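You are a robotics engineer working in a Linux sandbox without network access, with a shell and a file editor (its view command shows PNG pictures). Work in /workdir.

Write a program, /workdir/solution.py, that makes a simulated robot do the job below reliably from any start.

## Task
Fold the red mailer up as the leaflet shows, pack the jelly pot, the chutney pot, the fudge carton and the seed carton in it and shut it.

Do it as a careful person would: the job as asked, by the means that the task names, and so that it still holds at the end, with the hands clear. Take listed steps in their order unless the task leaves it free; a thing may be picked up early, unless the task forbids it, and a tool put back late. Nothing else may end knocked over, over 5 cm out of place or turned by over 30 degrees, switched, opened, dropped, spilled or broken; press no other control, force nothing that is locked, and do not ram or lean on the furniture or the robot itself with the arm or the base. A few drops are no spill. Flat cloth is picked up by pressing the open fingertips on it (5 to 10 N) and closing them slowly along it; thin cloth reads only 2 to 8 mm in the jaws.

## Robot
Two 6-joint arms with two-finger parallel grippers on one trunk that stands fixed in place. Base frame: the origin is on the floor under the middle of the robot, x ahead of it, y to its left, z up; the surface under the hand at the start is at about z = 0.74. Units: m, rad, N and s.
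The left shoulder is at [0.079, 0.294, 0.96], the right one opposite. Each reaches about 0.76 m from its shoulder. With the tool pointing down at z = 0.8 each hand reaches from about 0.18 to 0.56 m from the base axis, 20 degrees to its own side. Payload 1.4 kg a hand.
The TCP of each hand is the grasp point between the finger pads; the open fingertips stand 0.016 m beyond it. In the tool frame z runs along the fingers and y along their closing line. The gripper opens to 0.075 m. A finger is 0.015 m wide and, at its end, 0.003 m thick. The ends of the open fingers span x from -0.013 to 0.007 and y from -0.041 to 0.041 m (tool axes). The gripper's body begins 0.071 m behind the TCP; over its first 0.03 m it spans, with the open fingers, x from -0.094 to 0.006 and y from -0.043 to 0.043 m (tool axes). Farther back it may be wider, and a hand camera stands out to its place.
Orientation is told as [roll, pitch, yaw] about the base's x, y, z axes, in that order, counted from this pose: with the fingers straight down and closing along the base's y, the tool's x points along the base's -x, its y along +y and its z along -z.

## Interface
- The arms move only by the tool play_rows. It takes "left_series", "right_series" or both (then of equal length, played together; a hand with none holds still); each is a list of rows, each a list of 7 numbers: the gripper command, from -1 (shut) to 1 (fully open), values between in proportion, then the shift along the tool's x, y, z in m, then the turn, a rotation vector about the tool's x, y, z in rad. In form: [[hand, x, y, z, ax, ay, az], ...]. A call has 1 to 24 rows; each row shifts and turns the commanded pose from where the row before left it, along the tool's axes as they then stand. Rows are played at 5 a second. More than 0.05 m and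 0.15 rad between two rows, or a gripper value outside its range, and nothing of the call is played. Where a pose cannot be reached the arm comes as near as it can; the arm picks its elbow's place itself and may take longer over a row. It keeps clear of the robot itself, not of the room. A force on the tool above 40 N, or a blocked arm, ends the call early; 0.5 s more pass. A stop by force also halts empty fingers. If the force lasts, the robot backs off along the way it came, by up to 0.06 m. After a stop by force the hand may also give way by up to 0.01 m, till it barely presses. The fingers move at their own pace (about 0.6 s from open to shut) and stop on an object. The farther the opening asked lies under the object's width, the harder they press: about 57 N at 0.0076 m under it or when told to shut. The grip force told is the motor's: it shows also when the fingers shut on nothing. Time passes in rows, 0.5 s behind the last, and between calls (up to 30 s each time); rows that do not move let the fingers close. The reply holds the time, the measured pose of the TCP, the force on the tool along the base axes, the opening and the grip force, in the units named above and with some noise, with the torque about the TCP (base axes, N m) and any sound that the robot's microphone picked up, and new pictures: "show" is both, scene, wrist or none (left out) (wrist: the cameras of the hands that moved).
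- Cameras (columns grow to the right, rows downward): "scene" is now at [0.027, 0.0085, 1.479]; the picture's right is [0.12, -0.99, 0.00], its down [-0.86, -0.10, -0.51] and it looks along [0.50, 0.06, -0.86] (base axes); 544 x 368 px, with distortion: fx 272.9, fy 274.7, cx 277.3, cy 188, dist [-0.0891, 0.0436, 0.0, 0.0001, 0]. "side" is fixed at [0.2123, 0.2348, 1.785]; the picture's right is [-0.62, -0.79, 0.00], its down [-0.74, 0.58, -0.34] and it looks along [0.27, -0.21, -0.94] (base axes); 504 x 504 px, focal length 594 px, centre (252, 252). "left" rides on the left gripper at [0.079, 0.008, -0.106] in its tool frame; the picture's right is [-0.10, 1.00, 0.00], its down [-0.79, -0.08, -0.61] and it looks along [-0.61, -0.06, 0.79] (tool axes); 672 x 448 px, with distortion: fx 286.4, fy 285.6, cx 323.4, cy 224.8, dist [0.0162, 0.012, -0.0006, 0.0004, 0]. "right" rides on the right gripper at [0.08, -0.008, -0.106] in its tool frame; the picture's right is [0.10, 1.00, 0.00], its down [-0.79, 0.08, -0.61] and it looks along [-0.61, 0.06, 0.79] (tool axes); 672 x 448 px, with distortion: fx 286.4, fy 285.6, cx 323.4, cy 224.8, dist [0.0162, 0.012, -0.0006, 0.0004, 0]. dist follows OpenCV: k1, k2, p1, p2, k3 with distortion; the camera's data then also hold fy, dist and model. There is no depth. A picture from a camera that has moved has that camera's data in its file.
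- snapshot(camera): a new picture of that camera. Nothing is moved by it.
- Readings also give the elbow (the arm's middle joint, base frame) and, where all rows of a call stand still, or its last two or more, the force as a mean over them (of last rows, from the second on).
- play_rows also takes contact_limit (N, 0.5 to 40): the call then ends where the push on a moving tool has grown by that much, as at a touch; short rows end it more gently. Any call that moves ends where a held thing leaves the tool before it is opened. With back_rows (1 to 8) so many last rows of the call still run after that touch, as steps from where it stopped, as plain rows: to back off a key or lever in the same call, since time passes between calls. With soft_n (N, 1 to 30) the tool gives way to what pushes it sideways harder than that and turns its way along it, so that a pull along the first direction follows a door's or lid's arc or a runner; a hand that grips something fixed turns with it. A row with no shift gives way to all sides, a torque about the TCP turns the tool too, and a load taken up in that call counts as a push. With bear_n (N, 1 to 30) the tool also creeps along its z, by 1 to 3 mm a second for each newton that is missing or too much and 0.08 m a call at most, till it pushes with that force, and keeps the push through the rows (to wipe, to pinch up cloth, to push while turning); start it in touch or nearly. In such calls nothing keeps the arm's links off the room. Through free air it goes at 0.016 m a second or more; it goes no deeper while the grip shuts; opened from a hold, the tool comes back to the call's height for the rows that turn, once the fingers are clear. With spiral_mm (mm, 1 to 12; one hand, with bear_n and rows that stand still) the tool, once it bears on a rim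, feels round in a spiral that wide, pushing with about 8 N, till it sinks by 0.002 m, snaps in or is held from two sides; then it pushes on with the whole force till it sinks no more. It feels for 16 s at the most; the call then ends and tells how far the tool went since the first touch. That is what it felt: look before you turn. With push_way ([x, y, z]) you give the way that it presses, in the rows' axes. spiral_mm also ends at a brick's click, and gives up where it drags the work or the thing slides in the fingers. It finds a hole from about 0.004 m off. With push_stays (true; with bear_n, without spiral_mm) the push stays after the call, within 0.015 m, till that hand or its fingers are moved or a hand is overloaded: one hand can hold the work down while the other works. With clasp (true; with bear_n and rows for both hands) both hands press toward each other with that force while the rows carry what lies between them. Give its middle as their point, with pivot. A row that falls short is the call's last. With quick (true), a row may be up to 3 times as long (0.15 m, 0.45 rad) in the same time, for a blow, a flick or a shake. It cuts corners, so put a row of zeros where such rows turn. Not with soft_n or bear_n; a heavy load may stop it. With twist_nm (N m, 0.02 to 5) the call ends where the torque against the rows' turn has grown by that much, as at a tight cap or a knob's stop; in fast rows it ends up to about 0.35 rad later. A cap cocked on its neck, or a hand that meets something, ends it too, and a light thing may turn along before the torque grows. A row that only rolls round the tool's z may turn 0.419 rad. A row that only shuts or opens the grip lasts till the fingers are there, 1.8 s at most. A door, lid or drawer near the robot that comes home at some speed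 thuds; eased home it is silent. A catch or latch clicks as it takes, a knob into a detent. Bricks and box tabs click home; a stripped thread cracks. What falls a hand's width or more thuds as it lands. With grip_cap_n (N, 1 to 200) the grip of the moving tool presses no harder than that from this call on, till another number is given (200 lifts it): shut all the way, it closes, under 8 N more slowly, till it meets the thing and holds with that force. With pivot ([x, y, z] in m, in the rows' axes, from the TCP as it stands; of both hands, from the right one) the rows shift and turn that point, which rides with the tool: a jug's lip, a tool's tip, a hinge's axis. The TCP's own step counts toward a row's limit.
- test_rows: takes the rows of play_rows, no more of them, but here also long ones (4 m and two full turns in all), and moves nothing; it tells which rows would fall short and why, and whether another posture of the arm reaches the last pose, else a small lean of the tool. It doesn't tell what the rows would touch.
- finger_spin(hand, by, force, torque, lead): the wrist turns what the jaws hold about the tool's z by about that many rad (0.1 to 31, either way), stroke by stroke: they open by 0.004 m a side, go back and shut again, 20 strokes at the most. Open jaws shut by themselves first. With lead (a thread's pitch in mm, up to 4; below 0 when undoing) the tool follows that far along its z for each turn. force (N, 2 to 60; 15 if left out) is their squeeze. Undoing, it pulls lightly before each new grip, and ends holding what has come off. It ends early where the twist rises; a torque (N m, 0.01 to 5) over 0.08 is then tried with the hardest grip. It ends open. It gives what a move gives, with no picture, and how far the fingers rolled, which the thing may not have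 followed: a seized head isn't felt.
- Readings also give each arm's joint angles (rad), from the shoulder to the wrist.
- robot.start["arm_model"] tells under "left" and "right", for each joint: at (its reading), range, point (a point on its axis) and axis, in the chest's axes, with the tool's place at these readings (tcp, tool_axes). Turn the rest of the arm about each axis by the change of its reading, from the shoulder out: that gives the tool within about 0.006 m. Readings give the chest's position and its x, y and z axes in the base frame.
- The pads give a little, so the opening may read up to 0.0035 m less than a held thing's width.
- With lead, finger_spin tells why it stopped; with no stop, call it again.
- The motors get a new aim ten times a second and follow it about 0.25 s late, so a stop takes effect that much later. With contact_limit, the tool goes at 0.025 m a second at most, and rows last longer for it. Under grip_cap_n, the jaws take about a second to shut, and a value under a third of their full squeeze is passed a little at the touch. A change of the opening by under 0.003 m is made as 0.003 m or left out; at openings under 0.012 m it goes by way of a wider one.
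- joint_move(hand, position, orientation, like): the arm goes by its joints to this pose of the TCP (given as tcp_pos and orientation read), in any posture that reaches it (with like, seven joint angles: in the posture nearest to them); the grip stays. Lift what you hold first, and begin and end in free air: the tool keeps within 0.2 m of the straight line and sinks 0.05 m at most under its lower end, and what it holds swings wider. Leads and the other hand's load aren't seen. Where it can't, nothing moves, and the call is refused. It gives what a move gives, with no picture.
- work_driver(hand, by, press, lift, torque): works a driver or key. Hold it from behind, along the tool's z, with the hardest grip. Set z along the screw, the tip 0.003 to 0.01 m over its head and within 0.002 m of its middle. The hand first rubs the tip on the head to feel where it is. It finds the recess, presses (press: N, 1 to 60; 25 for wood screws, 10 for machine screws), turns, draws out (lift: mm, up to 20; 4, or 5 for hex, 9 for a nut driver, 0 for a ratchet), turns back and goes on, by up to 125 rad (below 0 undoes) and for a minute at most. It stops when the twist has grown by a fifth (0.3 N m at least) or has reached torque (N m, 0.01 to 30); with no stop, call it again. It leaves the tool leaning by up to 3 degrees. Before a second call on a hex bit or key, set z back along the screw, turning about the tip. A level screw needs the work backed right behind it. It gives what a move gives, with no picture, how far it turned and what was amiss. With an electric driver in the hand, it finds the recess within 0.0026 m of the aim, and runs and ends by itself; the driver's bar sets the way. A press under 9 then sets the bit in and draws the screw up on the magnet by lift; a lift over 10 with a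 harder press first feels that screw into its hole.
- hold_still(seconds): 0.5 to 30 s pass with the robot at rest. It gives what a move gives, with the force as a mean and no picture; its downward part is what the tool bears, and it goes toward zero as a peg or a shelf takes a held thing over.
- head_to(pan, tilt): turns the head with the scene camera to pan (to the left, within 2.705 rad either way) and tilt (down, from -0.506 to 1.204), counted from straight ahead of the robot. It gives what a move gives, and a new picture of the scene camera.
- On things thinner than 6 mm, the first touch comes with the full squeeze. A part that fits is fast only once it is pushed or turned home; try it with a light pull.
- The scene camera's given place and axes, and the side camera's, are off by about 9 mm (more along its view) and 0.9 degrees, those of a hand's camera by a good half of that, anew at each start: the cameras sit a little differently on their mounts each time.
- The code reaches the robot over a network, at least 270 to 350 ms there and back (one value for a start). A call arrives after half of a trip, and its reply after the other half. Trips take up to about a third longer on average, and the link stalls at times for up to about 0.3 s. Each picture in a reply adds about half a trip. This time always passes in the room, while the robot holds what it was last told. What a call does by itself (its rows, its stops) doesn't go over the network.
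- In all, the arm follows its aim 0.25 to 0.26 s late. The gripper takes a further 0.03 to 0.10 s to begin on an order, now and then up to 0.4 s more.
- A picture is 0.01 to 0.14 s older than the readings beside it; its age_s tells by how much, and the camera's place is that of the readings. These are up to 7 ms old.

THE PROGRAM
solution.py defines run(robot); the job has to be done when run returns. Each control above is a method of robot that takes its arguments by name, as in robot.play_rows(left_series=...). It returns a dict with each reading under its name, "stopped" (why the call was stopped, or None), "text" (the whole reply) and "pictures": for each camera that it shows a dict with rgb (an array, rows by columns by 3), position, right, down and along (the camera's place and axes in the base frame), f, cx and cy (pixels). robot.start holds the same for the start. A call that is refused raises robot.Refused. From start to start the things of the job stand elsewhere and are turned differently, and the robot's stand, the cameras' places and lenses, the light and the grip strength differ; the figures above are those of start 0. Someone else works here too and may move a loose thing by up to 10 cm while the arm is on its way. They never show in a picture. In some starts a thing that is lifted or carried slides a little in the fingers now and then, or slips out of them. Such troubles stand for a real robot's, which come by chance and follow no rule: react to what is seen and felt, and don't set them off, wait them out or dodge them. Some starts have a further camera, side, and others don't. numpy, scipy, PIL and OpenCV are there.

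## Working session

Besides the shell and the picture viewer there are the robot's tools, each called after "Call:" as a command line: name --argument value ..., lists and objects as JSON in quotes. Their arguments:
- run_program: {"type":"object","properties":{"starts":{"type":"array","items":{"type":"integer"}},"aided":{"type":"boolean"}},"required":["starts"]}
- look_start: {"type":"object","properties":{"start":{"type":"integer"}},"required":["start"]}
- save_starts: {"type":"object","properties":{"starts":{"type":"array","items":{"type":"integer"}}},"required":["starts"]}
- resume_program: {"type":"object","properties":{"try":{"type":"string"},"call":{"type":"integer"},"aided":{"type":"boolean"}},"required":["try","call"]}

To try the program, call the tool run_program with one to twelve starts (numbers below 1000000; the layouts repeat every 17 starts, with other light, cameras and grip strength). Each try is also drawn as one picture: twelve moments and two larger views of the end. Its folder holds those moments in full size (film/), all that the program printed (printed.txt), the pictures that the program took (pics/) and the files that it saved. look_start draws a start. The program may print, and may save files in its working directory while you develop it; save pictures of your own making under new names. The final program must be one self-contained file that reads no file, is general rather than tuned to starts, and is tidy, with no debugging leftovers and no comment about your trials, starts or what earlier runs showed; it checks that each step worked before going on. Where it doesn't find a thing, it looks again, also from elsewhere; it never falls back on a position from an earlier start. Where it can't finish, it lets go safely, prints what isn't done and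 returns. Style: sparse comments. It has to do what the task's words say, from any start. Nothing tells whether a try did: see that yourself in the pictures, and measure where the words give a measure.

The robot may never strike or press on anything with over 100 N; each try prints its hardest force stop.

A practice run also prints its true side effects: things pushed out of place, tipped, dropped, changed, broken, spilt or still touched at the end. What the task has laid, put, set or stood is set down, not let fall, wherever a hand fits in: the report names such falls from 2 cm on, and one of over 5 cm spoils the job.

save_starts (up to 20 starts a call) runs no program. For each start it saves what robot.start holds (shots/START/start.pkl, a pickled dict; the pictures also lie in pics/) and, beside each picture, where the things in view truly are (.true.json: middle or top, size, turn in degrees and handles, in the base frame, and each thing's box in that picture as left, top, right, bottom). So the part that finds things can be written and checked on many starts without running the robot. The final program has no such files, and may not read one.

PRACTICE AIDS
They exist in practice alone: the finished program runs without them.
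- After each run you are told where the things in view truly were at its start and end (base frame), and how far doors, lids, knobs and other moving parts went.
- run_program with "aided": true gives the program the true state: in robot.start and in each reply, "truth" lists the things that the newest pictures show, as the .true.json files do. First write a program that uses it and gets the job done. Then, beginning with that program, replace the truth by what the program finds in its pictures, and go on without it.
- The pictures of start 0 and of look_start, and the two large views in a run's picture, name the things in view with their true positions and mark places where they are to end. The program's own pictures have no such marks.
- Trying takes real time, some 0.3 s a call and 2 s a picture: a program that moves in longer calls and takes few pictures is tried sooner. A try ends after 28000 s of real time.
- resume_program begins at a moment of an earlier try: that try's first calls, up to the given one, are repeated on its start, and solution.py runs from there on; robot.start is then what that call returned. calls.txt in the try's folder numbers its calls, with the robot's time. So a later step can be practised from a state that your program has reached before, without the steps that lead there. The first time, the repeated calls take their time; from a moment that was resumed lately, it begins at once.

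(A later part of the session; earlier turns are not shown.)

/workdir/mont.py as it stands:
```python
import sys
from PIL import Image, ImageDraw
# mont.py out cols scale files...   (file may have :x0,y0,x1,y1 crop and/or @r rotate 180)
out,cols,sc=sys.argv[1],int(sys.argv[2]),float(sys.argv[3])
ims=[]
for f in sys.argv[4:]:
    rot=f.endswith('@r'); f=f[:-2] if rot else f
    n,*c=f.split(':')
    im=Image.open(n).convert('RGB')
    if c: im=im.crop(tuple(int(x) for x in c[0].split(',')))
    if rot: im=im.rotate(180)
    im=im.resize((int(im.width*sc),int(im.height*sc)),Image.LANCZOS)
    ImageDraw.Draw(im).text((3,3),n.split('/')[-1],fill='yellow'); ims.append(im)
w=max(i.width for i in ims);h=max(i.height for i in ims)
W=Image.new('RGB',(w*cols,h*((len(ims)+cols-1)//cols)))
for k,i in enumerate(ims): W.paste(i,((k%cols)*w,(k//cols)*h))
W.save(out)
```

```bash
cd /workdir && cat src/job.py src/fold.py src/walls.py src/debug.py exp/x13.py mk2.sh
```

```text
BACK = vec(-1, 0, 0)
U, V = vec(1, 0, 0), vec(0, 1, 0)
OTHER = {'left': 'right', 'right': 'left'}


def _blank_depth(cell=.002):
    mask = np.zeros((260, 260), np.uint8)
    for _, _, _, poly in PANELS.values():
        cv2.fillPoly(mask, [np.round((poly + (.26, .16)) / cell).astype(np.int32)], 1)
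    return cv2.distanceTransform(mask, cv2.DIST_L2, 5) * cell


DEPTH = _blank_depth()


def depth_on_blank(uv):
    i = np.clip(np.round((uv[..., :2] + (.26, .16)) / .002).astype(int), 0, 259)
    return DEPTH[i[..., 1], i[..., 0]]


def rest(hand):
    return tool(vec(.3, .33 * SIDE[hand], TABLE + .2), -UP, BACK)


def pressing(hand, tip):
    out = vec(tip[0] - .06, tip[1] - .3 * SIDE[hand], 0)
    far = np.clip((np.linalg.norm(out) - .4) / .15, 0, 1)
    return tool(tip, vec(0, -.25 * SIDE[hand], -1) + .5 * far * unit(out), BACK)


class Job:
    def __init__(self, robot):
        self.robot, self.arms = robot, Arms(robot)
        self.box = None
        self.near_edge = .25

    def pose(self, tip, along, camera, at=TIP):
        """A hand pose given in the mailer's frame."""
        m = self.box
        return tool(m.world(tip), m.R @ np.asarray(along, float), m.R @ np.asarray(camera, float), at)

    def clear(self, *hands, lift=.06):
        a = self.arms
        ways = {h: [a.raised(h, lift)] for h in hands}
        a.play({h: w + a.swing(h, rest(h), w[0]) for h, w in ways.items()})

    def strokes(self, shift, turn):
        """Two fingertip paths that drag the blank by shift and turn; the tips slip, so they go twice as far."""
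        m, n = self.box, 6
        grid = np.array([(u, v, 0) for u in np.arange(-.21, .22, .02) for v in np.arange(-.1, .28, .02)])
        path = [m.world(grid[depth_on_blank(grid) > .012])]
        ok = np.ones(len(path[0]), bool)
        for i in range(n):
            o = m.o + shift * i / n
            path.append((path[-1] - o) @ rz(2 * turn / n).T + o + 2 * shift / n)
            after = Mailer(m.o + shift * (i + 1) / n, m.yaw + turn * (i + 1) / n)
            ok &= (depth_on_blank(after.local(path[-1])) > .015) & (path[-1][:, 0] > self.near_edge + .02)
        path = np.array(path)[:, ok & (path[0][:, 0] > self.near_edge + .02)]
        path = path[:, np.linalg.norm(path[-1] - path[0], axis=1) < .2]
        can = {h: path[:, [all(ik(h, *pressing(h, p + UP * z))[1] > .08 for p in path[::3, k] for z in (0, .06))
                           for k in range(path.shape[1])]] for h in SIDE}
        if not can['left'].size or not can['right'].size:
            return None
        d = can['left'][:, :, None] - can['right'][:, None]
        apart = np.linalg.norm(d, axis=3).min(0)
        centre = np.linalg.norm((can['left'][0, :, None] + can['right'][0, None]) / 2 - m.world((0, .05, 0)), axis=2)
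        score = np.where((d[..., 1].min(0) > .12) & (apart > .17), np.minimum(apart, .26) - .5 * centre, -1)
        i, j = np.unravel_index(score.argmax(), score.shape)
        return None if score[i, j] < 0 else {'left': can['left'][:, i], 'right': can['right'][:, j]}

    def drag(self, o, yaw):
        a = self.arms
        for _ in range(12):
            self.look()
            shift, turn = o - self.box.o, wrap(yaw - self.box.yaw, 180)
            if np.linalg.norm(shift) < .012 and abs(turn) < 4:
                return
            for part in (1, .75, .55, .4, .3, .2, .12):
                paths = self.strokes(shift * part, turn * part)
                if paths:
                    break
            else:
                raise Trouble('no way to drag the blank')
            a.play({h: a.swing(h, (*pressing(h, p[0] + UP * .05), 0)) for h, p in paths.items()})
            ways = {}
            for h, p in paths.items():
                end = p[-1] + .012 * unit(p[-1] - p[-2])
                ways[h] = [pressing(h, q - UP * .009) for q in (*p[:-1], end)] + [pressing(h, p[-1] + UP * .05)]
            a.play(ways, step=.015)
        raise Trouble('the blank does not come into place')


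def leaning(out, tilt):
    """The direction of fingers that come from the side `out`, tilted from the vertical."""
    return -out * sd(tilt) - UP * cd(tilt)


def behind(out, hinge, r, angle, off=0.):
    """A point at r from a hinge of the base, off behind a wall that stands at this angle."""
    return out * (hinge + r * cd(angle) + off * sd(angle)) + UP * (CARD / 2 + r * sd(angle) - off * cd(angle))


class Folding(Job):
    def pad(self, out, side, tip, tilt, gap=.07, forward=0, finger=1):
        """The open hand with its outer (1) or inner (-1) fingertip at tip."""
        along = leaning(out, tilt) * cd(forward) - side * sd(forward)
        return (*self.pose(tip + finger * (UP * sd(tilt) - out * cd(tilt)) * gap / 2, along, side), gap)

    def hold(self, hand, tip, along, camera, force=17, via=()):
        a = self.arms
        first, *rest_ = [self.pose(p, along, camera) for p in (*via, tip + UP * .04, tip + UP * .015)]
        a.move(hand, *a.swing(hand, (*first, 0)), *rest_)
        a.settle(hand)
        at = self.pose(tip, along, camera)
        a.move(hand, at, loaded(hand, *at, self.box.world(tip), -UP * force), step=.01)
        say(self, 'hold', [hand])  #D

    def prise(self, hand, out, side, hinge, size, upto, force, forward=0):
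        """Lifts a flat flap by friction on its edge till its creases keep it off the table."""
        a = self.arms

        def at(r, angle, dz=0., along=0., down=0.):
            tip = behind(out, hinge, r, angle, CARD / 2) + UP * dz
            p, R, gap = self.pad(out, side, tip, 16 - 1.3 * angle, forward=forward)
            push = -along * (out * cd(angle) + UP * sd(angle)) - down * UP
            return (*loaded(hand, p, R, self.box.world(tip), self.box.R @ push), gap)

        a.move(hand, *a.swing(hand, at(size + .012, 0, .04)), at(size + .012, 0, .012))
        a.settle(hand)
        a.move(hand, at(size + .012, 0, down=3), at(size - .012, 0, down=3), at(size - .005, 0, along=force, down=4), step=.006)
        say(self, 'push', [hand])  #D
        a.move(hand, *[at(size - .005, x, along=force) for x in np.linspace(0, upto, 9)], step=.012)
        say(self, 'up', [hand])  #D
        a.now = self.robot.hold_still(seconds=3)
        say(self, 'wait', [hand])  #D
        a.move(hand, at(size + .025, upto), step=.02)
        say(self, 'off', [hand])  #D

    def wait(self, seconds):
        self.arms.now = self.robot.hold_still(seconds=seconds)

    def release(self, hand, by=.05):
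        a = self.arms
        a.move(hand, a.raised(hand, .004), a.raised(hand, by), step=.02)

    def raise_lid(self, f, b, near):
        a = self.arms
        self.hold(f, vec(0, -.025, CARD), leaning(-V, 47), near)
        self.look()
        self.prise(b, V, near, .059, .2255, 32, 6)
        a.move(b, self.pad(V, near, V * .31 + UP * .04, 48), self.pad(V, near, V * .303 + UP * .012, 48))
        a.settle(b)
        a.move(b, self.pad(V, near, V * .303, 48), self.pad(V, near, V * .25, 48), step=.008)
        say(self, 'under', [b])  #D
        arc = [self.pad(V, near, behind(V, .059, .19, x, .003), min(48, 98 - .8 * x)) for x in range(10, 91, 10)]
        a.move(b, *arc, step=.025)
        self.wait(4)
        say(self, 'raised', [b])  #D
        a.move(b, *arc[:3:-1], self.pad(V, near, behind(V, .059, .26, 45), 45), step=.025)
        self.release(f, .03)
        say(self, 'out', [b])  #D

    def front_wall(self, f, b, near):
        a = self.arms

        def on_lid(r, angle):
            return (*self.pose(behind(V, .059, r, angle, -.005), leaning(V, 25) - .2 * near, near), 0)

        def under(r, angle):
            return self.pose(behind(-V, .059, r, angle, .005), leaning(-V, 55), near)

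        a.play({f: [self.pose(vec(0, -.15, .04), leaning(-V, 55), near), self.pose(vec(0, -.15, .012), leaning(-V, 55), near)],
                b: [on_lid(.26, 45), on_lid(.26, 62), on_lid(.15, 75)]})
        self.look()
        a.move(b, *[on_lid(.15, x) for x in (60, 45, 30, 15)], step=.015)
        say(self, 'tipped')  #D
        a.move(f, self.pose(vec(0, -.082, .008), leaning(-V, 55), near), step=.015)
        say(self, 'under', [f])  #D
        a.move(b, *[on_lid(.15, x) for x in (30, 50, 75)], step=.015)
        self.look()
        self.hold(b, vec(0, .003, CARD), leaning(V, 25) - .15 * near, near)
        self.look()
        for x in (45, 90, 120, 150):
            a.move(f, *[under(.042, y) for y in (x - 30, x - 15, x)], step=.01)
            say(self, f'a{x}')  #D
        self.wait(6)
        say(self, 'waited')  #D
        a.move(f, under(.042, 120), under(.042, 90), under(.045, 60), under(.09, 40), step=.012)
        self.release(b, .09)
        say(self, 'front')  #D

    def back_wall(self, f, b, near):
        a = self.arms

        def under(r, angle, tilt):
            return self.pose(behind(V, .059, r, angle, .005), leaning(V, tilt), near)

        a.move(b, under(.15, 75, 25), under(.27, 62, 30), under(.28, 35, 50), under(.25, 22, 55), under(.13, 30, 55))
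        self.look()
        self.hold(f, vec(0, .01, CARD), leaning(-V, 25) - .15 * near, near, via=[vec(0, -.1, .1), vec(0, -.01, .09)])
        self.look()
        a.move(b, under(.11, 55, 55), under(.1, 75, 52), under(.09, 100, 42), under(.09, 108, 40), step=.015)
        self.wait(3)
        say(self, 'second')  #D
        a.move(b, under(.1, 75, 52), under(.11, 50, 55), step=.015)
        self.release(f, .08)
        a.move(f, *[self.pose(p, leaning(-V, 55), near) for p in (vec(0, -.09, .08), vec(0, -.09, .02), vec(0, -.067, .008))])
        say(self, 'block')  #D
        for x in (80, 100, 125, 145, 162):
            a.move(b, under(.06, x, np.clip(130 - .8 * x, 15, 52)), step=.012)
            say(self, f'a{x}')  #D
        self.wait(6)
        say(self, 'waited')  #D
        a.move(b, under(.06, 125, 30), under(.07, 90, 45), under(.11, 55, 55), step=.015)
        a.move(f, self.pose(vec(0, -.12, .04), leaning(-V, 50), near))
        say(self, 'back')  #D


def slant(s, lean, forward):
    """Fingers that come from the mailer's side s and from its front, by these angles."""
    return -s * U * np.tan(np.radians(lean)) + V * np.tan(np.radians(forward)) - UP


class Walls(Folding):
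    def side(self, hand):
        return -SIDE[hand]

    def pinch(self, hand, tip, along, camera, via=(), force=6, gap=.045):
        a = self.arms
        first, *others = [(*self.pose(p, along, camera), gap) for p in (*via, tip + UP * .06)]
        a.move(hand, *a.swing(hand, first), *others)
        a.settle(hand)
        at = self.pose(tip, along, camera)
        a.move(hand, (*at, gap), step=.02)
        a.move(hand, (*at, .012), (*at, .012), (*at, 0), (*at, 0), (*at, 0))
        if force:
            a.move(hand, loaded(hand, *at, self.box.world(tip), -UP * force))
        say(self, 'pinch', [hand])  #D

    def unpinch(self, hand, gap=.04, by=.07):
        a = self.arms
        at = a.pose(hand)
        a.move(hand, at, (*at, gap), (*at, gap), (*at, gap), a.raised(hand, by), step=.02)

    def hold_front(self, hand):
        s = self.side(hand)
        self.pinch(hand, vec(s * .055, -.061, .027), slant(s, 33, 0), s * U)

    def turn(self, hand, o, yaw):
        a, s = self.arms, self.side(hand)
        high = slant(s, 45, 0)
        a.move(hand, *[self.pose(p, d, s * U) for p, d in ((vec(0, .17, .15), slant(s, 30, -35)), (vec(0, .15, .28), high), (vec(0, -.05, .27), high))])
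        tip, along = vec(0, -.063, .027), slant(s, 18, 0)
        self.pinch(hand, tip, along, s * U, via=[vec(0, -.063, .13)], force=0)
        m, way = self.box, []
        for f in np.linspace(0, 1, 8):
            self.box = Mailer(m.o + f * (o - m.o), m.yaw + f * wrap(yaw - m.yaw, 180), m.ang)
            way.append(self.pose(tip + UP * .002, along, s * U))
        a.move(hand, *way, self.pose(tip, along, s * U), turn=.08)
        say(self, 'turned', [hand])  #D
        self.unpinch(hand)

    def ear(self, hand, wall, camera, stages, hold):
        a, s, t = self.arms, self.side(hand), 1 if wall == 'back' else -1
        R, shift = frames(self.box.ang)[wall]

        def at(angle, lean, forward, r=.035, z=.025, up=0.):
            tip = vec(s * (.1 + r * cd(angle) + .005 * sd(angle)), t * (.059 + z), CARD / 2 + r * sd(angle) - .005 * cd(angle))
            return (*self.pose(R @ tip + shift + UP * up, slant(s, lean, forward), camera), 0)

        a.move(hand, *a.swing(hand, at(*stages[0], r=.085, up=.04)), at(*stages[0], r=.075))
        a.settle(hand)
        a.move(hand, *[at(*x) for x in stages], step=.012)
        say(self, 'ear', [hand])  #D
        self.wait(hold)
        back = [x for x in stages[::-1] if x[0] > .45 * stages[-1][0] - 5]
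        a.move(hand, *[at(*x) for x in back], at(*back[-1], r=.06, up=.01), at(*back[-1], r=.09, up=.05), step=.02)
        say(self, 'off', [hand])  #D

    def ears(self, hand):
        s = self.side(hand)
        self.ear(hand, 'back', -V, ((-25, 48, 0), (0, 48, 0), (30, 48, 10), (60, 48, 25), (80, 48, 40), (95, 48, 45)), 2)
        self.arms.move(hand, self.pose(vec(s * .22, -.01, .1), slant(s, 40, 30), s * U - V))
        self.ear(hand, 'back', s * U, ((20, 45, 35), (45, 40, 32), (70, 35, 28), (90, 30, 28), (115, 25, 28), (140, 20, 28), (152, 20, 28)), 5)
        self.ear(hand, 'front', s * U, ((-25, 30, 15), (0, 30, 15), (22, 30, 12), (45, 30, 8), (68, 28, 5), (90, 25, 3), (115, 22, 0), (140, 20, 0), (152, 20, 0)), 5)

    def right_walls(self, hand):
        """Sets the held front wall upright and pushes the back wall up from behind."""
        a, s, holder, m = self.arms, self.side(hand), OTHER[hand], self.box
        turn, pivot = rotv(-m.R @ U * np.radians(89 - m.ang['front'])), m.world(-.059 * V)
        a.move(holder, (pivot + turn @ (a.aim[holder][0] - pivot), turn @ a.aim[holder][1]))

        def at(u, v, z=.09):
            return (*self.pose(vec(s * u, v, z), slant(s, 48, 0), -V), 0)

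        a.move(hand, *a.swing(hand, at(.22, .11, .12)), at(.1, .115))
        a.move(hand, at(.1, .035), step=.012)
        say(self, 'righted')  #D
        self.wait(1)
        a.move(hand, at(.1, .1), step=.008)
        a.move(hand, at(.22, .11, .12))
        self.robot.snapshot(camera='scene')  #D
        say(self, 'let go')  #D

    def tipped(self, pose, out, angle):
        """A holding hand's pose with the mailer's side `out` raised by that angle."""
        m = self.box
        turn, pivot = rotv(m.R @ np.cross(out, UP) * np.radians(angle)), m.world(-out * .16)
        return pivot + turn @ (pose[0] - pivot) + UP * .004, turn @ pose[1]

    def side_wall(self, hand):
        a, out, holder = self.arms, self.side(hand) * U, OTHER[hand]

        def inner(tip, tilt, gap, force=0 * U, forward=28):
            p, R, gap = self.pad(out, -V, tip, tilt, gap, forward, -1)
            return (*loaded(hand, p, R, self.box.world(tip), self.box.R @ force), gap)

        def rolled(bend, tilt, gap, push):
            normal = out * cd(bend) + UP * sd(bend)
            tip = (out * (.103 - .0068 * sd(bend / 2) - .038 * sd(bend)) + .003 * normal
                   + UP * (.0597 + .0068 * cd(bend / 2) + .038 * cd(bend)))
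            return inner(tip, tilt, gap, -push * (UP * sd(bend) + out * max(0, cd(bend))))

        a.move(hand, *a.swing(hand, inner(out * .25 + UP * .06, 48, 0, forward=10)), inner(out * .245 + UP * .008, 48, 0, forward=10))
        a.settle(hand)
        down, level = a.aim[holder], a.pose(holder)
        a.move(holder, level, self.tipped(level, out, 4.5), self.tipped(level, out, 4.5), step=.01)
        say(self, 'tipped')  #D
        a.move(hand, inner(out * .208 + UP * .008, 48, 0, forward=10), step=.012)
        say(self, 'under')  #D
        a.move(holder, level, down, step=.01)
        say(self, 'down')  #D
        self.look()
        a.move(hand, *[inner(behind(out, .103, .1, x, .005), 48 - x / 20, x / 90 * .04, 1.3 * (UP * cd(x) - out * sd(x)), 10 + x / 5)
                       for x in (15, 30, 45, 60, 75, 90)], step=.012)
        say(self, 'upright', [hand])  #D
        self.look()
        a.move(hand, *[rolled(*x) for x in ((22, 42, .055, 3), (45, 40, .06, 3), (68, 35, .06, 3), (90, 30, .058, 3),
                                            (112, 18, .049, 4), (135, 6, .04, 6))], step=.008)
        say(self, 'rolled', [hand])  #D

        def astride(z, tilt, gap, down=0):
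            tip = out * .1045 + UP * z
            p, R, gap = self.pad(out, -V, tip, tilt, gap, 28)
            return (*loaded(hand, p, R, self.box.world(tip), -UP * down), gap)

        a.move(hand, astride(.026, 0, .032, 7), astride(.017, 0, .028, 7), astride(.017, 0, .028, 7), step=.006)
        say(self, 'deep', [hand])  #D
        z = self.box.local(a.point(hand))[2]
        for tilt, gap in ((0, .028), (4, .022), (9, .016), (9, .011), (4, 0), (0, 0)):
            a.move(hand, astride(z, tilt, gap), astride(z, tilt, gap))
            say(self, f'{tilt} {gap}', [hand])  #D
        self.unpinch(hand, .03, .065)
        self.hold(hand, out * .0985 + UP * .063, slant(0, 0, 28), -V, force=19)
        self.wait(1)
        self.release(hand, .03)

    def hold_side(self, hand):
        self.pinch(hand, vec(self.side(hand) * .0995, -.01, .032), slant(0, 0, 28), -V, force=8)


import time, pickle
np.set_printoptions(precision=3, suppress=True, linewidth=200)
STD = ('t:', 'left_', 'right_', 'chest', 'head', 'left joints', 'right joints', 'stops so far')
TRUE_NAME = {'front': 'front wall', 'back': 'back wall', 'lid': 'lid', 'tuck': 'tuck flap'}
for _n, _s in (('R', 'right'), ('L', 'left')):
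    for _a, _b in (('fear', 'front ear'), ('bear', 'back ear'), ('outer', 'outer wall'), ('top', 'wall top'), ('inner', 'inner wall'), ('wing', 'lid wing')):
        TRUE_NAME[_a + _n] = _s + ' ' + _b


class Spy:
    """Wraps the robot: logs replies and keeps the truth."""
    def __init__(s, robot):
        s._r = robot; s.start = robot.start; s.Refused = robot.Refused; s.T = {}; s.fresh = set(); s.n = 0; s.t = 0; s.job = None; s.told = {}
        s.note(robot.start, 'start')
    def note(s, r, name):
        if r.get('truth') is not None:
            s.fresh = set()
            for t in r['truth']: s.T[t['name']] = t; s.fresh.add(t['name'])
        s.t = r.get('t', s.t)
        with open('log.pkl', 'ab') as f: pickle.dump(dict(n=s.n, call=name, r=dict(r)), f)
        if s.job:
            a = s.job.arms; keep = {k: (v.__dict__ if isinstance(v, Mailer) else v) for k, v in s.job.__dict__.items() if k not in ('robot', 'arms')}
            with open('state.pkl', 'ab') as f: pickle.dump(dict(t=s.t, n=s.n, arms=(a.aim, a.sent, a.lead, a.gap), T=s.T, job=keep), f)
    def __getattr__(s, name):
        f = getattr(s._r, name)
        def g(**kw):
            r = f(**kw); s.n += 1; s.note(r, name)
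            if name in ('play_rows', 'hold_still'):
                extra = [l[:150] for l in r['text'].split('\n') if l and not l.startswith(STD)]
                if extra: print(f'  >>#{s.n}', extra)
            return r
        return g
    def ang(s):
        return {k: s.T['red mailer ' + v]['now'] for k, v in TRUE_NAME.items() if 'red mailer ' + v in s.T}
    def place(s):
        m = s.T['red mailer']; return vec(*m['centre'][:2], TABLE), m['yaw']
    def angles(s):
        old, s.told = getattr(s, 'told', {}), dict(getattr(s, 'told', {}))
        new = {k: a for k, a in s.ang().items() if abs(a - old.get(k, 0)) > 1.4}; s.told.update(new)
        return ' '.join(f"{k}={a:.0f}" for k, a in new.items())


def say(job, tag='', hands=SIDE, at=TIP):
    s, a, m = job.robot, job.arms, job.box
    o = f'#{s.n} {tag} '
    for h in hands:
        o += f"{h[0]}{np.round(m.local(a.point(h, at)) * 1e3).astype(int)} F{np.round(m.R.T @ a.push(h), 1)} g{a.opening(h) * 1e3:.0f} "
    if 'red mailer' in s.T:
        t = s.T['red mailer']
        o += f"| M{np.round(m.local(vec(*t['centre'])) * 1e3).astype(int)} y{wrap(t['yaw'] - m.yaw, 180):.0f} t{t['tilt']} | {s.angles()}"
    print(o)


def fingers(job, hand, tag=''):
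    a, m, s = job.arms, job.box, job.robot
    g = a.opening(hand) / 2 + .0015
    print(f'#{s.n} {tag}', *[np.round(m.local(a.point(hand, vec(.005, k * g, .016))) * 1e3).astype(int) for k in (1, -1)], 'F', np.round(m.R.T @ a.push(hand), 1),
          {k: v for k, v in s.ang().items() if abs(v) > .4}, np.round(m.local(vec(*s.T['red mailer']['centre'])) * 1e3).astype(int))


def begin(cls, robot, run=None, n=None):
    j = cls(Spy(robot)); j.robot.job = j
    if run:
        with open(f'/workdir/runs/{run}/state.pkl', 'rb') as f:
            while f.peek(1):
                d = pickle.load(f)
                if d['n'] == n:
                    j.arms.aim, j.arms.sent, j.arms.lead, j.arms.gap = d['arms']; j.robot.T = {**d['T'], **j.robot.T}
                    for k, v in d['job'].items():
                        if isinstance(v, dict) and 'yaw' in v and 'ang' in v: v = Mailer(v['o'], v['yaw'], v['ang'])
                        setattr(j, k, v)
                    j.robot.angles()
                    return j
        print('STATE NOT FOUND')
    return j


class T(Walls):
    def look(s):
        s.robot.snapshot(camera='scene'); s.box = Mailer(*s.robot.place(), s.robot.ang())
def run(robot):
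    j = begin(T, robot, '042_start9', 16); a = j.arms; j.look()
    j.hold_side('right'); j.unpinch('left'); j.look()
    a.move('left', j.pose(vec(-.22, -.01, .1), slant(-1, 40, 30), -U))
    j.ear('left', 'back', -U, ((20, 45, 35), (45, 40, 32), (70, 35, 28), (90, 30, 28), (115, 25, 28), (140, 20, 28), (152, 20, 28)), 5)
    j.look(); j.side_wall('left'); j.look(); j.robot.snapshot(camera='left'); say(j, 'end')
#!/bin/bash
cd /workdir/src; cat kin.py model.py track.py motion.py job.py fold.py walls.py debug.py ../"$1" > ../solution.py; cd ..; python3 -m py_compile solution.py
```

```bash
cd /workdir && cat src/track.py geo.py dev.py && cat t2.py && ls runs/044_start9 runs/044_start9/film runs/044_start9/pics | head -60
```

```text
def finger_apex(view, guess):
    """The top of a grey finger's outline near a pixel, or None."""
    x0, y0 = int(guess[0]) - 45, int(guess[1]) - 45
    c = view.img[y0:y0 + 105, x0:x0 + 90]
    tint = np.log((c[..., 0] + 6) / (c[..., 2] + 6))
    grey = cv2.morphologyEx((tint < .36).astype(np.uint8), cv2.MORPH_OPEN, np.ones((2, 2)))
    _, lab = cv2.connectedComponents(grey)
    ids, count = np.unique(lab[-1][lab[-1] > 0], return_counts=True)
    if not len(ids):
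        return None
    body = lab == ids[count.argmax()]
    top = np.flatnonzero(body.any(1))[0]
    if top < 8 or top > 85 or not 2 < body[top + 6].sum() < 16 or not 9 < body[top + 18].sum() < 32:
        return None
    mid = int(np.flatnonzero(body[top + 2]).mean())
    if not 12 <= mid <= 77:
        return None
    warm = (c[..., 0] - c[..., 2])[top - 7:top + 9, mid - 12:mid + 13]
    around = warm[~(cv2.dilate(body.astype(np.uint8), np.ones((5, 5)))[top - 7:top + 9, mid - 12:mid + 13] > 0)]
    back, core = np.median(around), np.percentile(warm[11:], 8)
    if back - core < 20 or np.percentile(around, 5) < core + .55 * (back - core):
        return None
    fine = cv2.resize(warm, None, fx=8, fy=8, interpolation=cv2.INTER_CUBIC) < (back + core) / 2
    rows = np.flatnonzero(fine.sum(1) >= 16)
    if not len(rows):
        return None
    xs = np.nonzero(fine[rows[0]:rows[0] + 24])[1]
    return vec(x0 + mid - 12 + (xs.mean() + .5) / 8 - .5, y0 + top - 7 + rows[0] / 8 - .5)


def camera_shift(view, p, R, gap):
    """How far the hand camera truly sits from its told place (tool axes), from the two open fingertips."""
    tips = np.array([p + R @ (APEX + vec(0, s * (gap / 2 + APEX_SIDE), 0)) for s in (-1, 1)])
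    px = [finger_apex(view, g) for g in view.project(tips)]
    if px[0] is None or px[1] is None:
        return None
    A, b = np.zeros((3, 3)), np.zeros(3)
    for d, t in zip(view.rays(px) @ view.R.T, tips):
        N = np.eye(3) - np.outer(unit(d), unit(d))
        A, b = A + N, b + N @ t
    shift = R.T @ (np.linalg.solve(A, b) - view.p)
    return shift if np.linalg.norm(shift) < .025 else None


APEX, APEX_SIDE = vec(.004, 0, .016), .0016


def hand_hulls(p, R, gap):
    """Convex pieces that cover a gripper with its camera."""
    out = []
    for s in (-1, 1):
        rings = [[(x, s * (gap / 2 + y), z) for x in xs for y in (0, thick)] for xs, thick, z in
                 (((.005, -.005), .003, .016), ((.006, -.028), .008, -.008), ((.006, -.075), .028, -.06))]
        out += [rings[0] + rings[1], rings[1] + rings[2]]
    wide = max(.045, gap / 2 + .028)
    for xs, ys, zs in (((-.1, .008), (-wide, wide), (-.092, -.056)), ((-.075, -.013), (-.031, .031), (-.2, -.09)),
                       ((.07, .105), (-.022, .022), (-.135, -.1)), ((-.02, .08), (-.012, .012), (-.14, -.118))):
        out.append([(x, y, z) for x in xs for y in ys for z in zs])
    return [p + np.array(h) @ R.T for h in out]


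def arm_hulls(hand, q):
    links = fk(hand, q, True)[2]
    ball = np.array([(x, y, z) for x in (-1, 0, 1) for y in (-1, 0, 1) for z in (-1, 0, 1) if x or y or z], float)
    ball /= np.linalg.norm(ball, axis=1, keepdims=True)
    return [np.r_[links[i][0] + ball * r, links[i + 1][0] + ball * r] for i, r in ((1, .06), (2, .065), (3, .058))]


def cover(view, hulls, grow):
    mask = np.zeros((view.h, view.w), np.uint8)
    for h in hulls:
        Q = (h - view.p) @ view.R
        Q = Q[Q[:, 2] > .02]
        if len(Q) > 2:
            cv2.fillConvexPoly(mask, cv2.convexHull(np.clip(view.pixels(Q), -3000, 3000).astype(np.int32)), 1)
    return cv2.dilate(mask, np.ones((2 * grow + 1,) * 2, np.uint8)) > 0


class Mailer:
    def __init__(self, o, yaw, ang=None):
        self.o, self.yaw, self.ang = np.array(o, float), float(yaw), dict(ang or {})

    @property
    def R(self):
        return rz(self.yaw)

    def copy(self):
        return Mailer(self.o, self.yaw, self.ang)

    def world(self, pts):
        return self.o + np.asarray(pts, float) @ self.R.T

    def local(self, pts):
        return (np.asarray(pts, float) - self.o) @ self.R


def place(F, panel, flat):
    R, t = np.array([F[n][0] for n in NAMES]), np.array([F[n][1] for n in NAMES])
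    return np.einsum('nij,nj->ni', R[panel], flat) + t[panel]


def match_edges(view, m, reach, skip=()):
    """Looks for the end of the red across each visible cut edge."""
    F, eye = frames(m.ang), m.local(view.p)
    up = np.array([(F[n][0].T @ (eye - F[n][1]))[2] > CARD / 2 for n in NAMES])
    flat = np.c_[EDGE_AT, CARD * up[EDGE_PANEL]]
    P = place(F, EDGE_PANEL, flat)
    px = view.project(m.world(P))
    across = view.project(m.world(place(F, EDGE_PANEL, flat + .003 * np.c_[EDGE_OUT, 0 * flat[:, 0]]))) - px
    along = view.project(m.world(place(F, EDGE_PANEL, flat + .003 * np.c_[-EDGE_OUT[:, 1], EDGE_OUT[:, 0], 0 * flat[:, 0]]))) - px
    n = np.c_[along[:, 1], -along[:, 0]] / (np.linalg.norm(along, axis=1, keepdims=True) + 1e-9)
    width = (n * across).sum(1)
    n *= np.sign(width)[:, None]
    ok = view.sees(px, 5) & (np.abs(width) > .12 * np.linalg.norm(along, axis=1))
    ok &= ((m.world(P) - view.p) @ view.R[:, 2] > .04) & ~np.isin(EDGE_PANEL, [NAMES.index(k) for k in skip])
    idx = np.flatnonzero(ok)
    idx = idx[~view.blind[px[idx, 1].astype(int), px[idx, 0].astype(int)]]
    idx = idx[~hidden(F, eye, P[idx], EDGE_PANEL[idx])]
    if not len(idx):
        return None
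    px, n = px[idx], n[idx]
    s = np.arange(-reach - 4, reach + 4.1, .5)
    line = px[:, None] + s[:, None] * n[:, None]
    col = view.sample(line)
    red = np.clip((redness(col) - view.red_from) / .25 + .5, 0, 1)
    run = np.cumsum(red, 1)
    i = np.arange(8, len(s) - 8)
    score = (run[:, i - 1] - run[:, i - 7]) / 6 - (run[:, i + 3] - run[:, i]) / 3
    best = (score * np.exp(-.25 * (s[i] / max(reach, 3)) ** 2)).argmax(1)
    k, j = np.arange(len(idx)), i[best]
    a, b = col[k, j - 5], col[k, j + 4]
    mix = ((col[k[:, None], j[:, None] + np.arange(-5, 5)] - b[:, None]) * (a - b)[:, None]).sum(2)
    mix = np.clip(mix / (((a - b) ** 2).sum(1)[:, None] + 1e-6), 0, 1)
    found = px + (s[j] - 2.75 + .5 * mix.sum(1))[:, None] * n
    good = (score[k, best] > .5) & view.sees(found)
    at = np.clip(found, 0, [view.w - 1, view.h - 1]).astype(int)
    good &= ~view.blind[at[:, 1], at[:, 0]]
    return dict(panel=EDGE_PANEL[idx][good], flat=flat[idx][good], px=found[good], n=n[good], tried=EDGE_PANEL[idx])


def fit(m, views, pose_sd=None, ang_sd=None, reaches=(14, 8, 4, 3), skip=()):
    """Fits the mailer (pose_sd: m, deg; ang_sd: deg by hinge) and each view's pose (view.sd: m, deg) to the edges."""
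    m0, ang_sd = m.copy(), ang_sd or {}
    hinges = list(ang_sd)
    own = [pose_sd[0], pose_sd[0], pose_sd[1]] if pose_sd else [1e-6] * 3
    sd = np.array(own + [ang_sd[k] for k in hinges] + [x for v in views for x in [v.sd[0]] * 3 + [v.sd[1]] * 3])
    n0 = 3 + len(hinges)
    base = [(v.p.copy(), v.R.copy()) for v in views]

    def mailer(x):
        return Mailer(m0.o + [x[0], x[1], 0], m0.yaw + x[2],
                      {**m0.ang, **{k: m0.ang.get(k, 0.) + d for k, d in zip(hinges, x[3:n0])}})

    def aim(i, y):
        v, (p, R) = views[i], base[i]
        turn = rotv(np.radians(y[3:]))
        v.p, v.R = v.pivot + turn @ (p - v.pivot) + y[:3], turn @ R

    def points(x, ms):
        mm = mailer(x)
        F = frames(mm.ang)
        return [None if e is None else mm.world(place(F, e['panel'], e['flat'])) for e in ms]

    def miss(v, e, P):
        return ((v.project(P) - e['px']) * e['n']).sum(1)

    x, H, ms = np.zeros(len(sd)), np.diag(1 / sd ** 2), []
    for reach in reaches:
        ms = [match_edges(v, mailer(x), reach, skip) for v in views]
        ms = [e if e is not None and len(e['px']) else None for e in ms]
        for scale in (reach / 2, reach / 4, max(reach / 8, .6)):
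            H, g = np.diag(1 / sd ** 2), x / sd ** 2
            P = points(x, ms)
            moved = [points(x + np.eye(len(x))[k] * sd[k] * 1e-3, ms) for k in range(n0)]
            for i, (v, e) in enumerate(zip(views, ms)):
                if e is None:
                    continue
                at = np.arange(n0 + 6 * i, n0 + 6 * i + 6)
                r = miss(v, e, P[i])
                J = [miss(v, e, q[i]) - r for q in moved]
                for k in at:
                    aim(i, (x + np.eye(len(x))[k] * sd[k] * 1e-3)[at])
                    J.append(miss(v, e, P[i]) - r)
                at = np.r_[np.arange(n0), at]
                J = np.array(J).T / (sd[at] * 1e-3)
                w = 1 / (1 + (r / scale) ** 2) ** 2 / max(scale, 1.5) ** 2
                H[np.ix_(at, at)] += J.T @ (J * w[:, None])
                g[at] += J.T @ (r * w)
                e['miss'] = r
            x = x - np.linalg.solve(H, g)
            for i in range(len(views)):
                aim(i, x[n0 + 6 * i:n0 + 6 * i + 6])
    out = mailer(x)
    spread = np.sqrt(np.diag(np.linalg.inv(H)))
    out.spread = dict(zip(['x', 'y', 'yaw'] + hinges, spread))
    out.hits, out.tried = np.zeros(len(NAMES)), np.zeros(len(NAMES))
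    for i, (v, e) in enumerate(zip(views, ms)):
        v.match, v.spread = e, spread[n0 + 6 * i:n0 + 6 * i + 6]
        if e is not None:
            out.hits += np.bincount(e['panel'][np.abs(e['miss']) < 1.5], minlength=len(NAMES))
            out.tried += np.bincount(e['tried'], minlength=len(NAMES))
    out.cost = float((x ** 2 / sd ** 2).sum())
    return out
"""offline: exec src files + clearance tools"""
import numpy as np
from scipy.optimize import nnls
for f in ('kin','model','track','motion','job','fold','walls'):
    exec(open(f'/workdir/src/{f}.py').read())
np.set_printoptions(precision=3, suppress=True, linewidth=200)
def dist(A,B):
    c=A.mean(0); A=A-c; B=B-c
    M=np.r_[np.c_[A.T,-B.T],[np.r_[np.ones(len(A)),np.zeros(len(B))]*30],[np.r_[np.zeros(len(A)),np.ones(len(B))]*30]]
    x,r=nnls(M,vec(0,0,0,30,30),maxiter=2000); return r
BODY=np.array([(x,y,z) for x in(-.1,.16) for y in(-.4,.4) for z in(.84,.93)])
def panels(m):
    F=frames(m.ang)
    return {n:m.world(np.r_[np.c_[p[3],0*p[3][:,0]],np.c_[p[3],0*p[3][:,0]+CARD]]@F[n][0].T+F[n][1]) for n,p in PANELS.items()}
def whole(h,pose,gap):
    q,room=ik(h,*pose[:2]); return hand_hulls(*pose[:2],gap),arm_hulls(h,q),room,q
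PART=['tipA','fingA','tipB','fingB','body','wrist','cam','bracket']
def check(m,poses,tag='',skip_tips=True,show=True):
    """poses: {hand:(p,R,gap)}"""
    P=panels(m); out=tag+' '; W={}; worst=1
    for h,ps in poses.items():
        H,A,room,q=whole(h,ps,ps[2] if len(ps)>2 else 0); W[h]=H+A[1:]
        d=sorted((dist(x,y),PART[i] if i<8 else 'arm',n) for i,x in enumerate(H+A[2:]) for n,y in P.items() if not(skip_tips and i in(0,2)))
        body=min(dist(x,BODY) for x in H[4:]+A[2:]); tab=min(x[:,2].min() for x in H[4:]+A[2:])-TABLE
        out+=f'| {h[0]} room {room:.2f}(J{np.argmin(np.minimum(q-Q_LO,Q_HI-q))+1}) body {body*1e3:.0f} tab {tab*1e3:.0f} {d[0][1]}-{d[0][2]} {d[0][0]*1e3:.0f} '
    if len(W)==2: out+=f"| hh {min(dist(x,y) for x in W['left'] for y in W['right'])*1e3:.0f}"
    if show: print(out)
    return out
def P(m,tip,along,camera,at=TIP): return tool(m.world(tip),m.R@np.asarray(along,float),m.R@np.asarray(camera,float),at)
def margin(m,h,ps,skip=(),tips=True):
    Pn=panels(m); H,A,room,q=whole(h,ps,ps[2] if len(ps)>2 else 0)
    d=min((dist(x,y),PART[i] if i<8 else 'arm',n) for i,x in enumerate(H+A[2:]) for n,y in Pn.items() if not(tips and i in(0,2)) and not (n in skip and i<4)
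          and np.linalg.norm(x.mean(0)-y.mean(0))<.22)
    body=min(dist(x,BODY) for x in H[4:]+A[2:]); tab=min(x[:,2].min() for x in H[4:]+A[2:])-TABLE
    return min(d[0],body-.025,tab-.01,room*.08),d
def dirn(lean,fw,s=1): return -s*U*np.tan(np.radians(lean))+V*np.tan(np.radians(fw))-UP
def eartip(m,s,t,a,r=.04,off=.005,z=.028):
    F=frames(m.ang)['back' if t>0 else 'front']
    return F[0]@vec(s*(.1+r*cd(a)+off*sd(a)),t*(.059+z),CARD/2+r*sd(a)-off*cd(a))+F[1]
exec(open('/workdir/src/kin.py').read()+open('/workdir/src/model.py').read()+open('/workdir/src/track.py').read())
import pickle
np.set_printoptions(precision=2,suppress=True,linewidth=200)
def pose(d,h): return np.array(d[h+'_tcp_pos']),Rot.from_euler('xyz',d[h+'_orientation']).as_matrix()@R0
def joints(d,h): return np.delete(d[h+'_joint angles'],2)
def load(f):
    out=[]
    with open(f,'rb') as f:
        while True:
            try: out.append(pickle.load(f))
            except EOFError: return out
AB={'front wall':'front','back wall':'back','lid':'lid','tuck flap':'tuck'}
for a,n in(('right','R'),('left','L')):
    AB.update({f'{a} front ear':'fear'+n,f'{a} back ear':'bear'+n,f'{a} outer wall':'outer'+n,f'{a} wall top':'top'+n,f'{a} inner wall':'inner'+n,f'{a} lid wing':'wing'+n})
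def truth(T,old=None):
    ang=dict(old.ang) if old else {}; m=old
    for t in T or []:
        if t['name']=='red mailer': m=Mailer(vec(*t['centre'][:2],.74),t['yaw'])
        elif 'now' in t: ang[AB[t['name'][11:]]]=t['now']
    m=m.copy(); m.ang=ang
    return m
def mkview(pic,cam,r,shift):
    v=View(pic); v.red_from=.6; hulls=[]; own=[]
    if cam in SIDE:
        p,R=pose(r,cam); v.p=v.p+R@shift[cam]; v.pivot=p; v.sd=(.008,3.)
        own=hand_hulls(p,R,r[cam+'_finger_gap'])[:5]; v.tool=(v.R.T@(p-v.p),v.R.T@R)
    else: v.pivot=v.p.copy(); v.sd=(.01,1.)
    for h in SIDE:
        if h!=cam: hulls+=hand_hulls(*pose(r,h),r[h+'_finger_gap'])+arm_hulls(h,joints(r,h))
    v.blind=cover(v,own,4)|cover(v,hulls,5)
    return v
def draw(v,m,sc=1):
    im=cv2.resize(v.rgb,None,fx=sc,fy=sc,interpolation=cv2.INTER_CUBIC)
    F=frames(m.ang); eye=m.local(v.p)
    for c in cv2.findContours(v.blind.astype(np.uint8),cv2.RETR_LIST,cv2.CHAIN_APPROX_NONE)[0]: cv2.polylines(im,[(c*sc).astype(np.int32)],True,(0,120,255),1)
    up=np.array([(F[n][0].T@(eye-F[n][1]))[2]>CARD/2 for n in NAMES]); P=place(F,EDGE_PANEL,np.c_[EDGE_AT,CARD*up[EDGE_PANEL]])
    for p in v.project(m.world(P[~hidden(F,eye,P,EDGE_PANEL)])):
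        if np.abs(p).max()<2000: cv2.circle(im,tuple(((p+.5)*sc).astype(int)),1,(255,255,0),-1)
    if getattr(v,'match',None):
        for p,r in zip(v.match['px'],v.match['miss']): cv2.circle(im,tuple(((p+.5)*sc).astype(int)),1,(0,255,0) if abs(r)<1.5 else (255,0,255),-1)
    return im
def tile(ims,cols,out='/workdir/tmp/a.png'):
    h=max(i.shape[0] for i in ims);w=max(i.shape[1] for i in ims)
    W=np.zeros((h*((len(ims)+cols-1)//cols),w*cols,3),np.uint8)
    for k,i in enumerate(ims): W[k//cols*h:k//cols*h+i.shape[0],k%cols*w:k%cols*w+i.shape[1]]=i
    cv2.imwrite(out,W[...,::-1])
from geo import *
base={'back':88,'front':88}
for n in 'RL': base.update({'outer'+n:90,'top'+n:90,'inner'+n:90,'fear'+n:90,'bear'+n:90})
def wingtip(m,a,r=.036,z=.183,off=.005):
    R,t=frames(m.ang)['lid']; return R@vec(.092+r*cd(a)+off*sd(a),z,CARD/2+r*sd(a)-off*cd(a))+t
for a,lid in ((-25,5),(0,8),(30,18),(60,12),(90,5),(120,0),(150,-5),(165,-5)):
    m=Mailer((.41,0,TABLE),-90,{**base,'lid':lid,'wingR':max(0,min(a,155))}); res=[]
    for lean in (30,40,50,60):
        for fw in (-10,0,15,30,45):
            al=dirn(lean,fw)
            if unit(al)@vec(sd(a),cd(a),0)>.2: continue
            v,d=margin(m,'right',P(m,wingtip(m,a),al,U),skip=('wingR',)); res.append((round(v*1e3),lean,fw,d[1][:4]+'-'+d[2]))
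    print(a,sorted(res)[::-1][:6])
m=Mailer((.41,0,TABLE),-90,{**base,'lid':0,'wingR':150})
check(m,{'right':P(m,wingtip(m,150),dirn(45,30),U),'left':P(m,vec(-.055,-.061,.035),dirn(33,0,-1),-U)})
print('stage 2')
for th,lean,fw in ((55,40,10),(90,40,10),(130,40,5),(160,40,0),(160,50,0),(160,45,10)):
    m=Mailer((.41,0,TABLE),-90,{**base,'lid':0,'wingR':88,'wingL':88,'tuck':th})
    R,t=frames(m.ang)['tuck']; tip=R@vec(.0,.232+.04,-.002)+t; gap=max(.02,.066-tip[1])
    check(m,{'right':(*P(m,tip+V*gap/2,dirn(lean,fw),U),gap)},str(th))
runs/044_start9:
calls.txt
film
film.png
log.pkl
pics
printed.txt
solution.py
state.pkl

runs/044_start9/film:
00_400s.png
01_401s.png
02_401s.png
03_413s.png
04_433s.png
05_446s.png
06_446s.png
07_449s.png
08_475s.png
09_479s.png
10_479s.png
11_480s.png

runs/044_start9/pics:
229_left.json
229_left.png
230_scene.json
230_scene.png
238_scene.json
238_scene.png
246_scene.json
246_scene.png
253_scene.json
253_scene.png
255_scene.json
255_scene.png
273_scene.json
273_scene.png
274_left.json
274_left.png
```

View /workdir/start0/pics/000_scene.png

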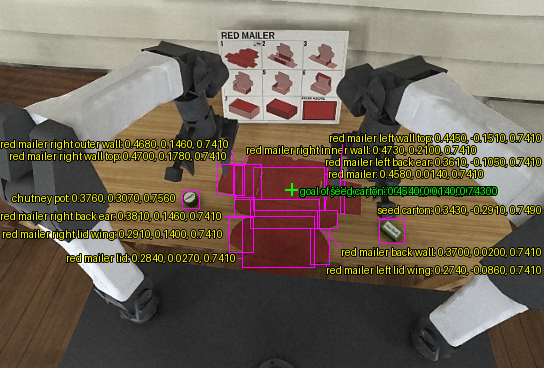

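```bash
cd /workdir && python3 mont.py tmp/a.png 2 1.3 runs/044_start9/pics/273_scene.png runs/044_start9/pics/274_left.png runs/044_start9/film/11_480s.png; ls tmp | head -50; ls pics; tail -30 runs/044_start9/printed.txt
```

```text
a.png
angs.py
avg.png
b.png
c.png
lay.py
m.png
m0.png
m1.png
#7 pinch r[ 99 -14  29] F[ 0.7 -0.6 -5. ] g9 | M[1 1 2] y0 t0 | 
#14 ear l[-78  39  28] F[ 0.8  0.6 -0.6] g0 | M[0 0 3] y0 t1 | back=88 topR=95 bearL=150
#16 off l[-137  -19   92] F[ 2.1  3.1 -4.8] g0 | M[0 0 4] y0 t1 | bearL=88
#21 tipped l[-244    1    8] F[ 0.1  0.1 -0.3] g0 r[104 -17  34] F[-0.4  0.8 -0.9] g9 | M[ 3 -7 15] y1 t5 | 
#22 under l[-209    2    9] F[ 0.8  0.5 -0.4] g0 r[104 -17  34] F[-0.4  0.8 -0.9] g9 | M[ 3 -7 15] y1 t5 | 
#23 down l[-210    2    8] F[ 0.9  0.6 -0.2] g0 r[104 -19  29] F[-0.2  0.4 -6.9] g9 | M[ 7 -5  2] y1 t0 | outerL=6 innerL=2
#25 upright l[-122    1   89] F[ 1.7  0.5 -0.1] g40 | M[1 0 2] y-1 t0 | outerL=85 topL=7 innerL=6
#27 rolled l[-94  -1  34] F[ 0.1 -0.5 -3. ] g40 | M[0 0 1] y0 t0 | bearL=90 outerL=90 innerL=17
#28 deep l[-102   -3   10] F[ 1.3 -0.6 -5. ] g28 | M[0 0 1] y0 t0 | innerL=58
#29 0 0.028 l[-101   -2    9] F[1.2 0.2 0. ] g28 | M[0 0 1] y0 t0 | 
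  >>#30 ['stopped in row 2 (left hand): the held thing left the tool; the commanded pose is now the measured one']
#31 4 0.022 l[-101   -3    9] F[ 1.1  0.6 -0.8] g22 | M[1 2 2] y0 t0 | outerL=89 innerL=83
#32 9 0.016 l[-102   -1    9] F[ 1.8  0.7 -2. ] g15 | M[3 3 2] y-1 t0 | innerL=98
#33 9 0.011 l[-103    0    9] F[ 1.4  0.3 -1.3] g14 | M[3 3 2] y-1 t0 | innerL=102
#34 4 0 l[-109   -2    9] F[ 1.3  0.2 -1.7] g9 | M[-1  3  2] y0 t0 | innerL=110
#35 0 0 l[-108   -2   10] F[ 0.5 -0.1 -0.2] g8 | M[1 3 2] y0 t0 | outerL=90 innerL=108
  >>#40 ['heard: click, click']
#40 hold l[-106  -40   27] F[-3.1 -1.5 -3.7] g0 | M[-5 -2  2] y1 t0 | innerL=98
#44 end l[-97 -36  57] F[-0.5  0.3 -0.5] g0 r[ 99 -13  30] F[-0.3  0.8 -8.5] g9 | M[0 0 2] y0 t0 | topL=81
```

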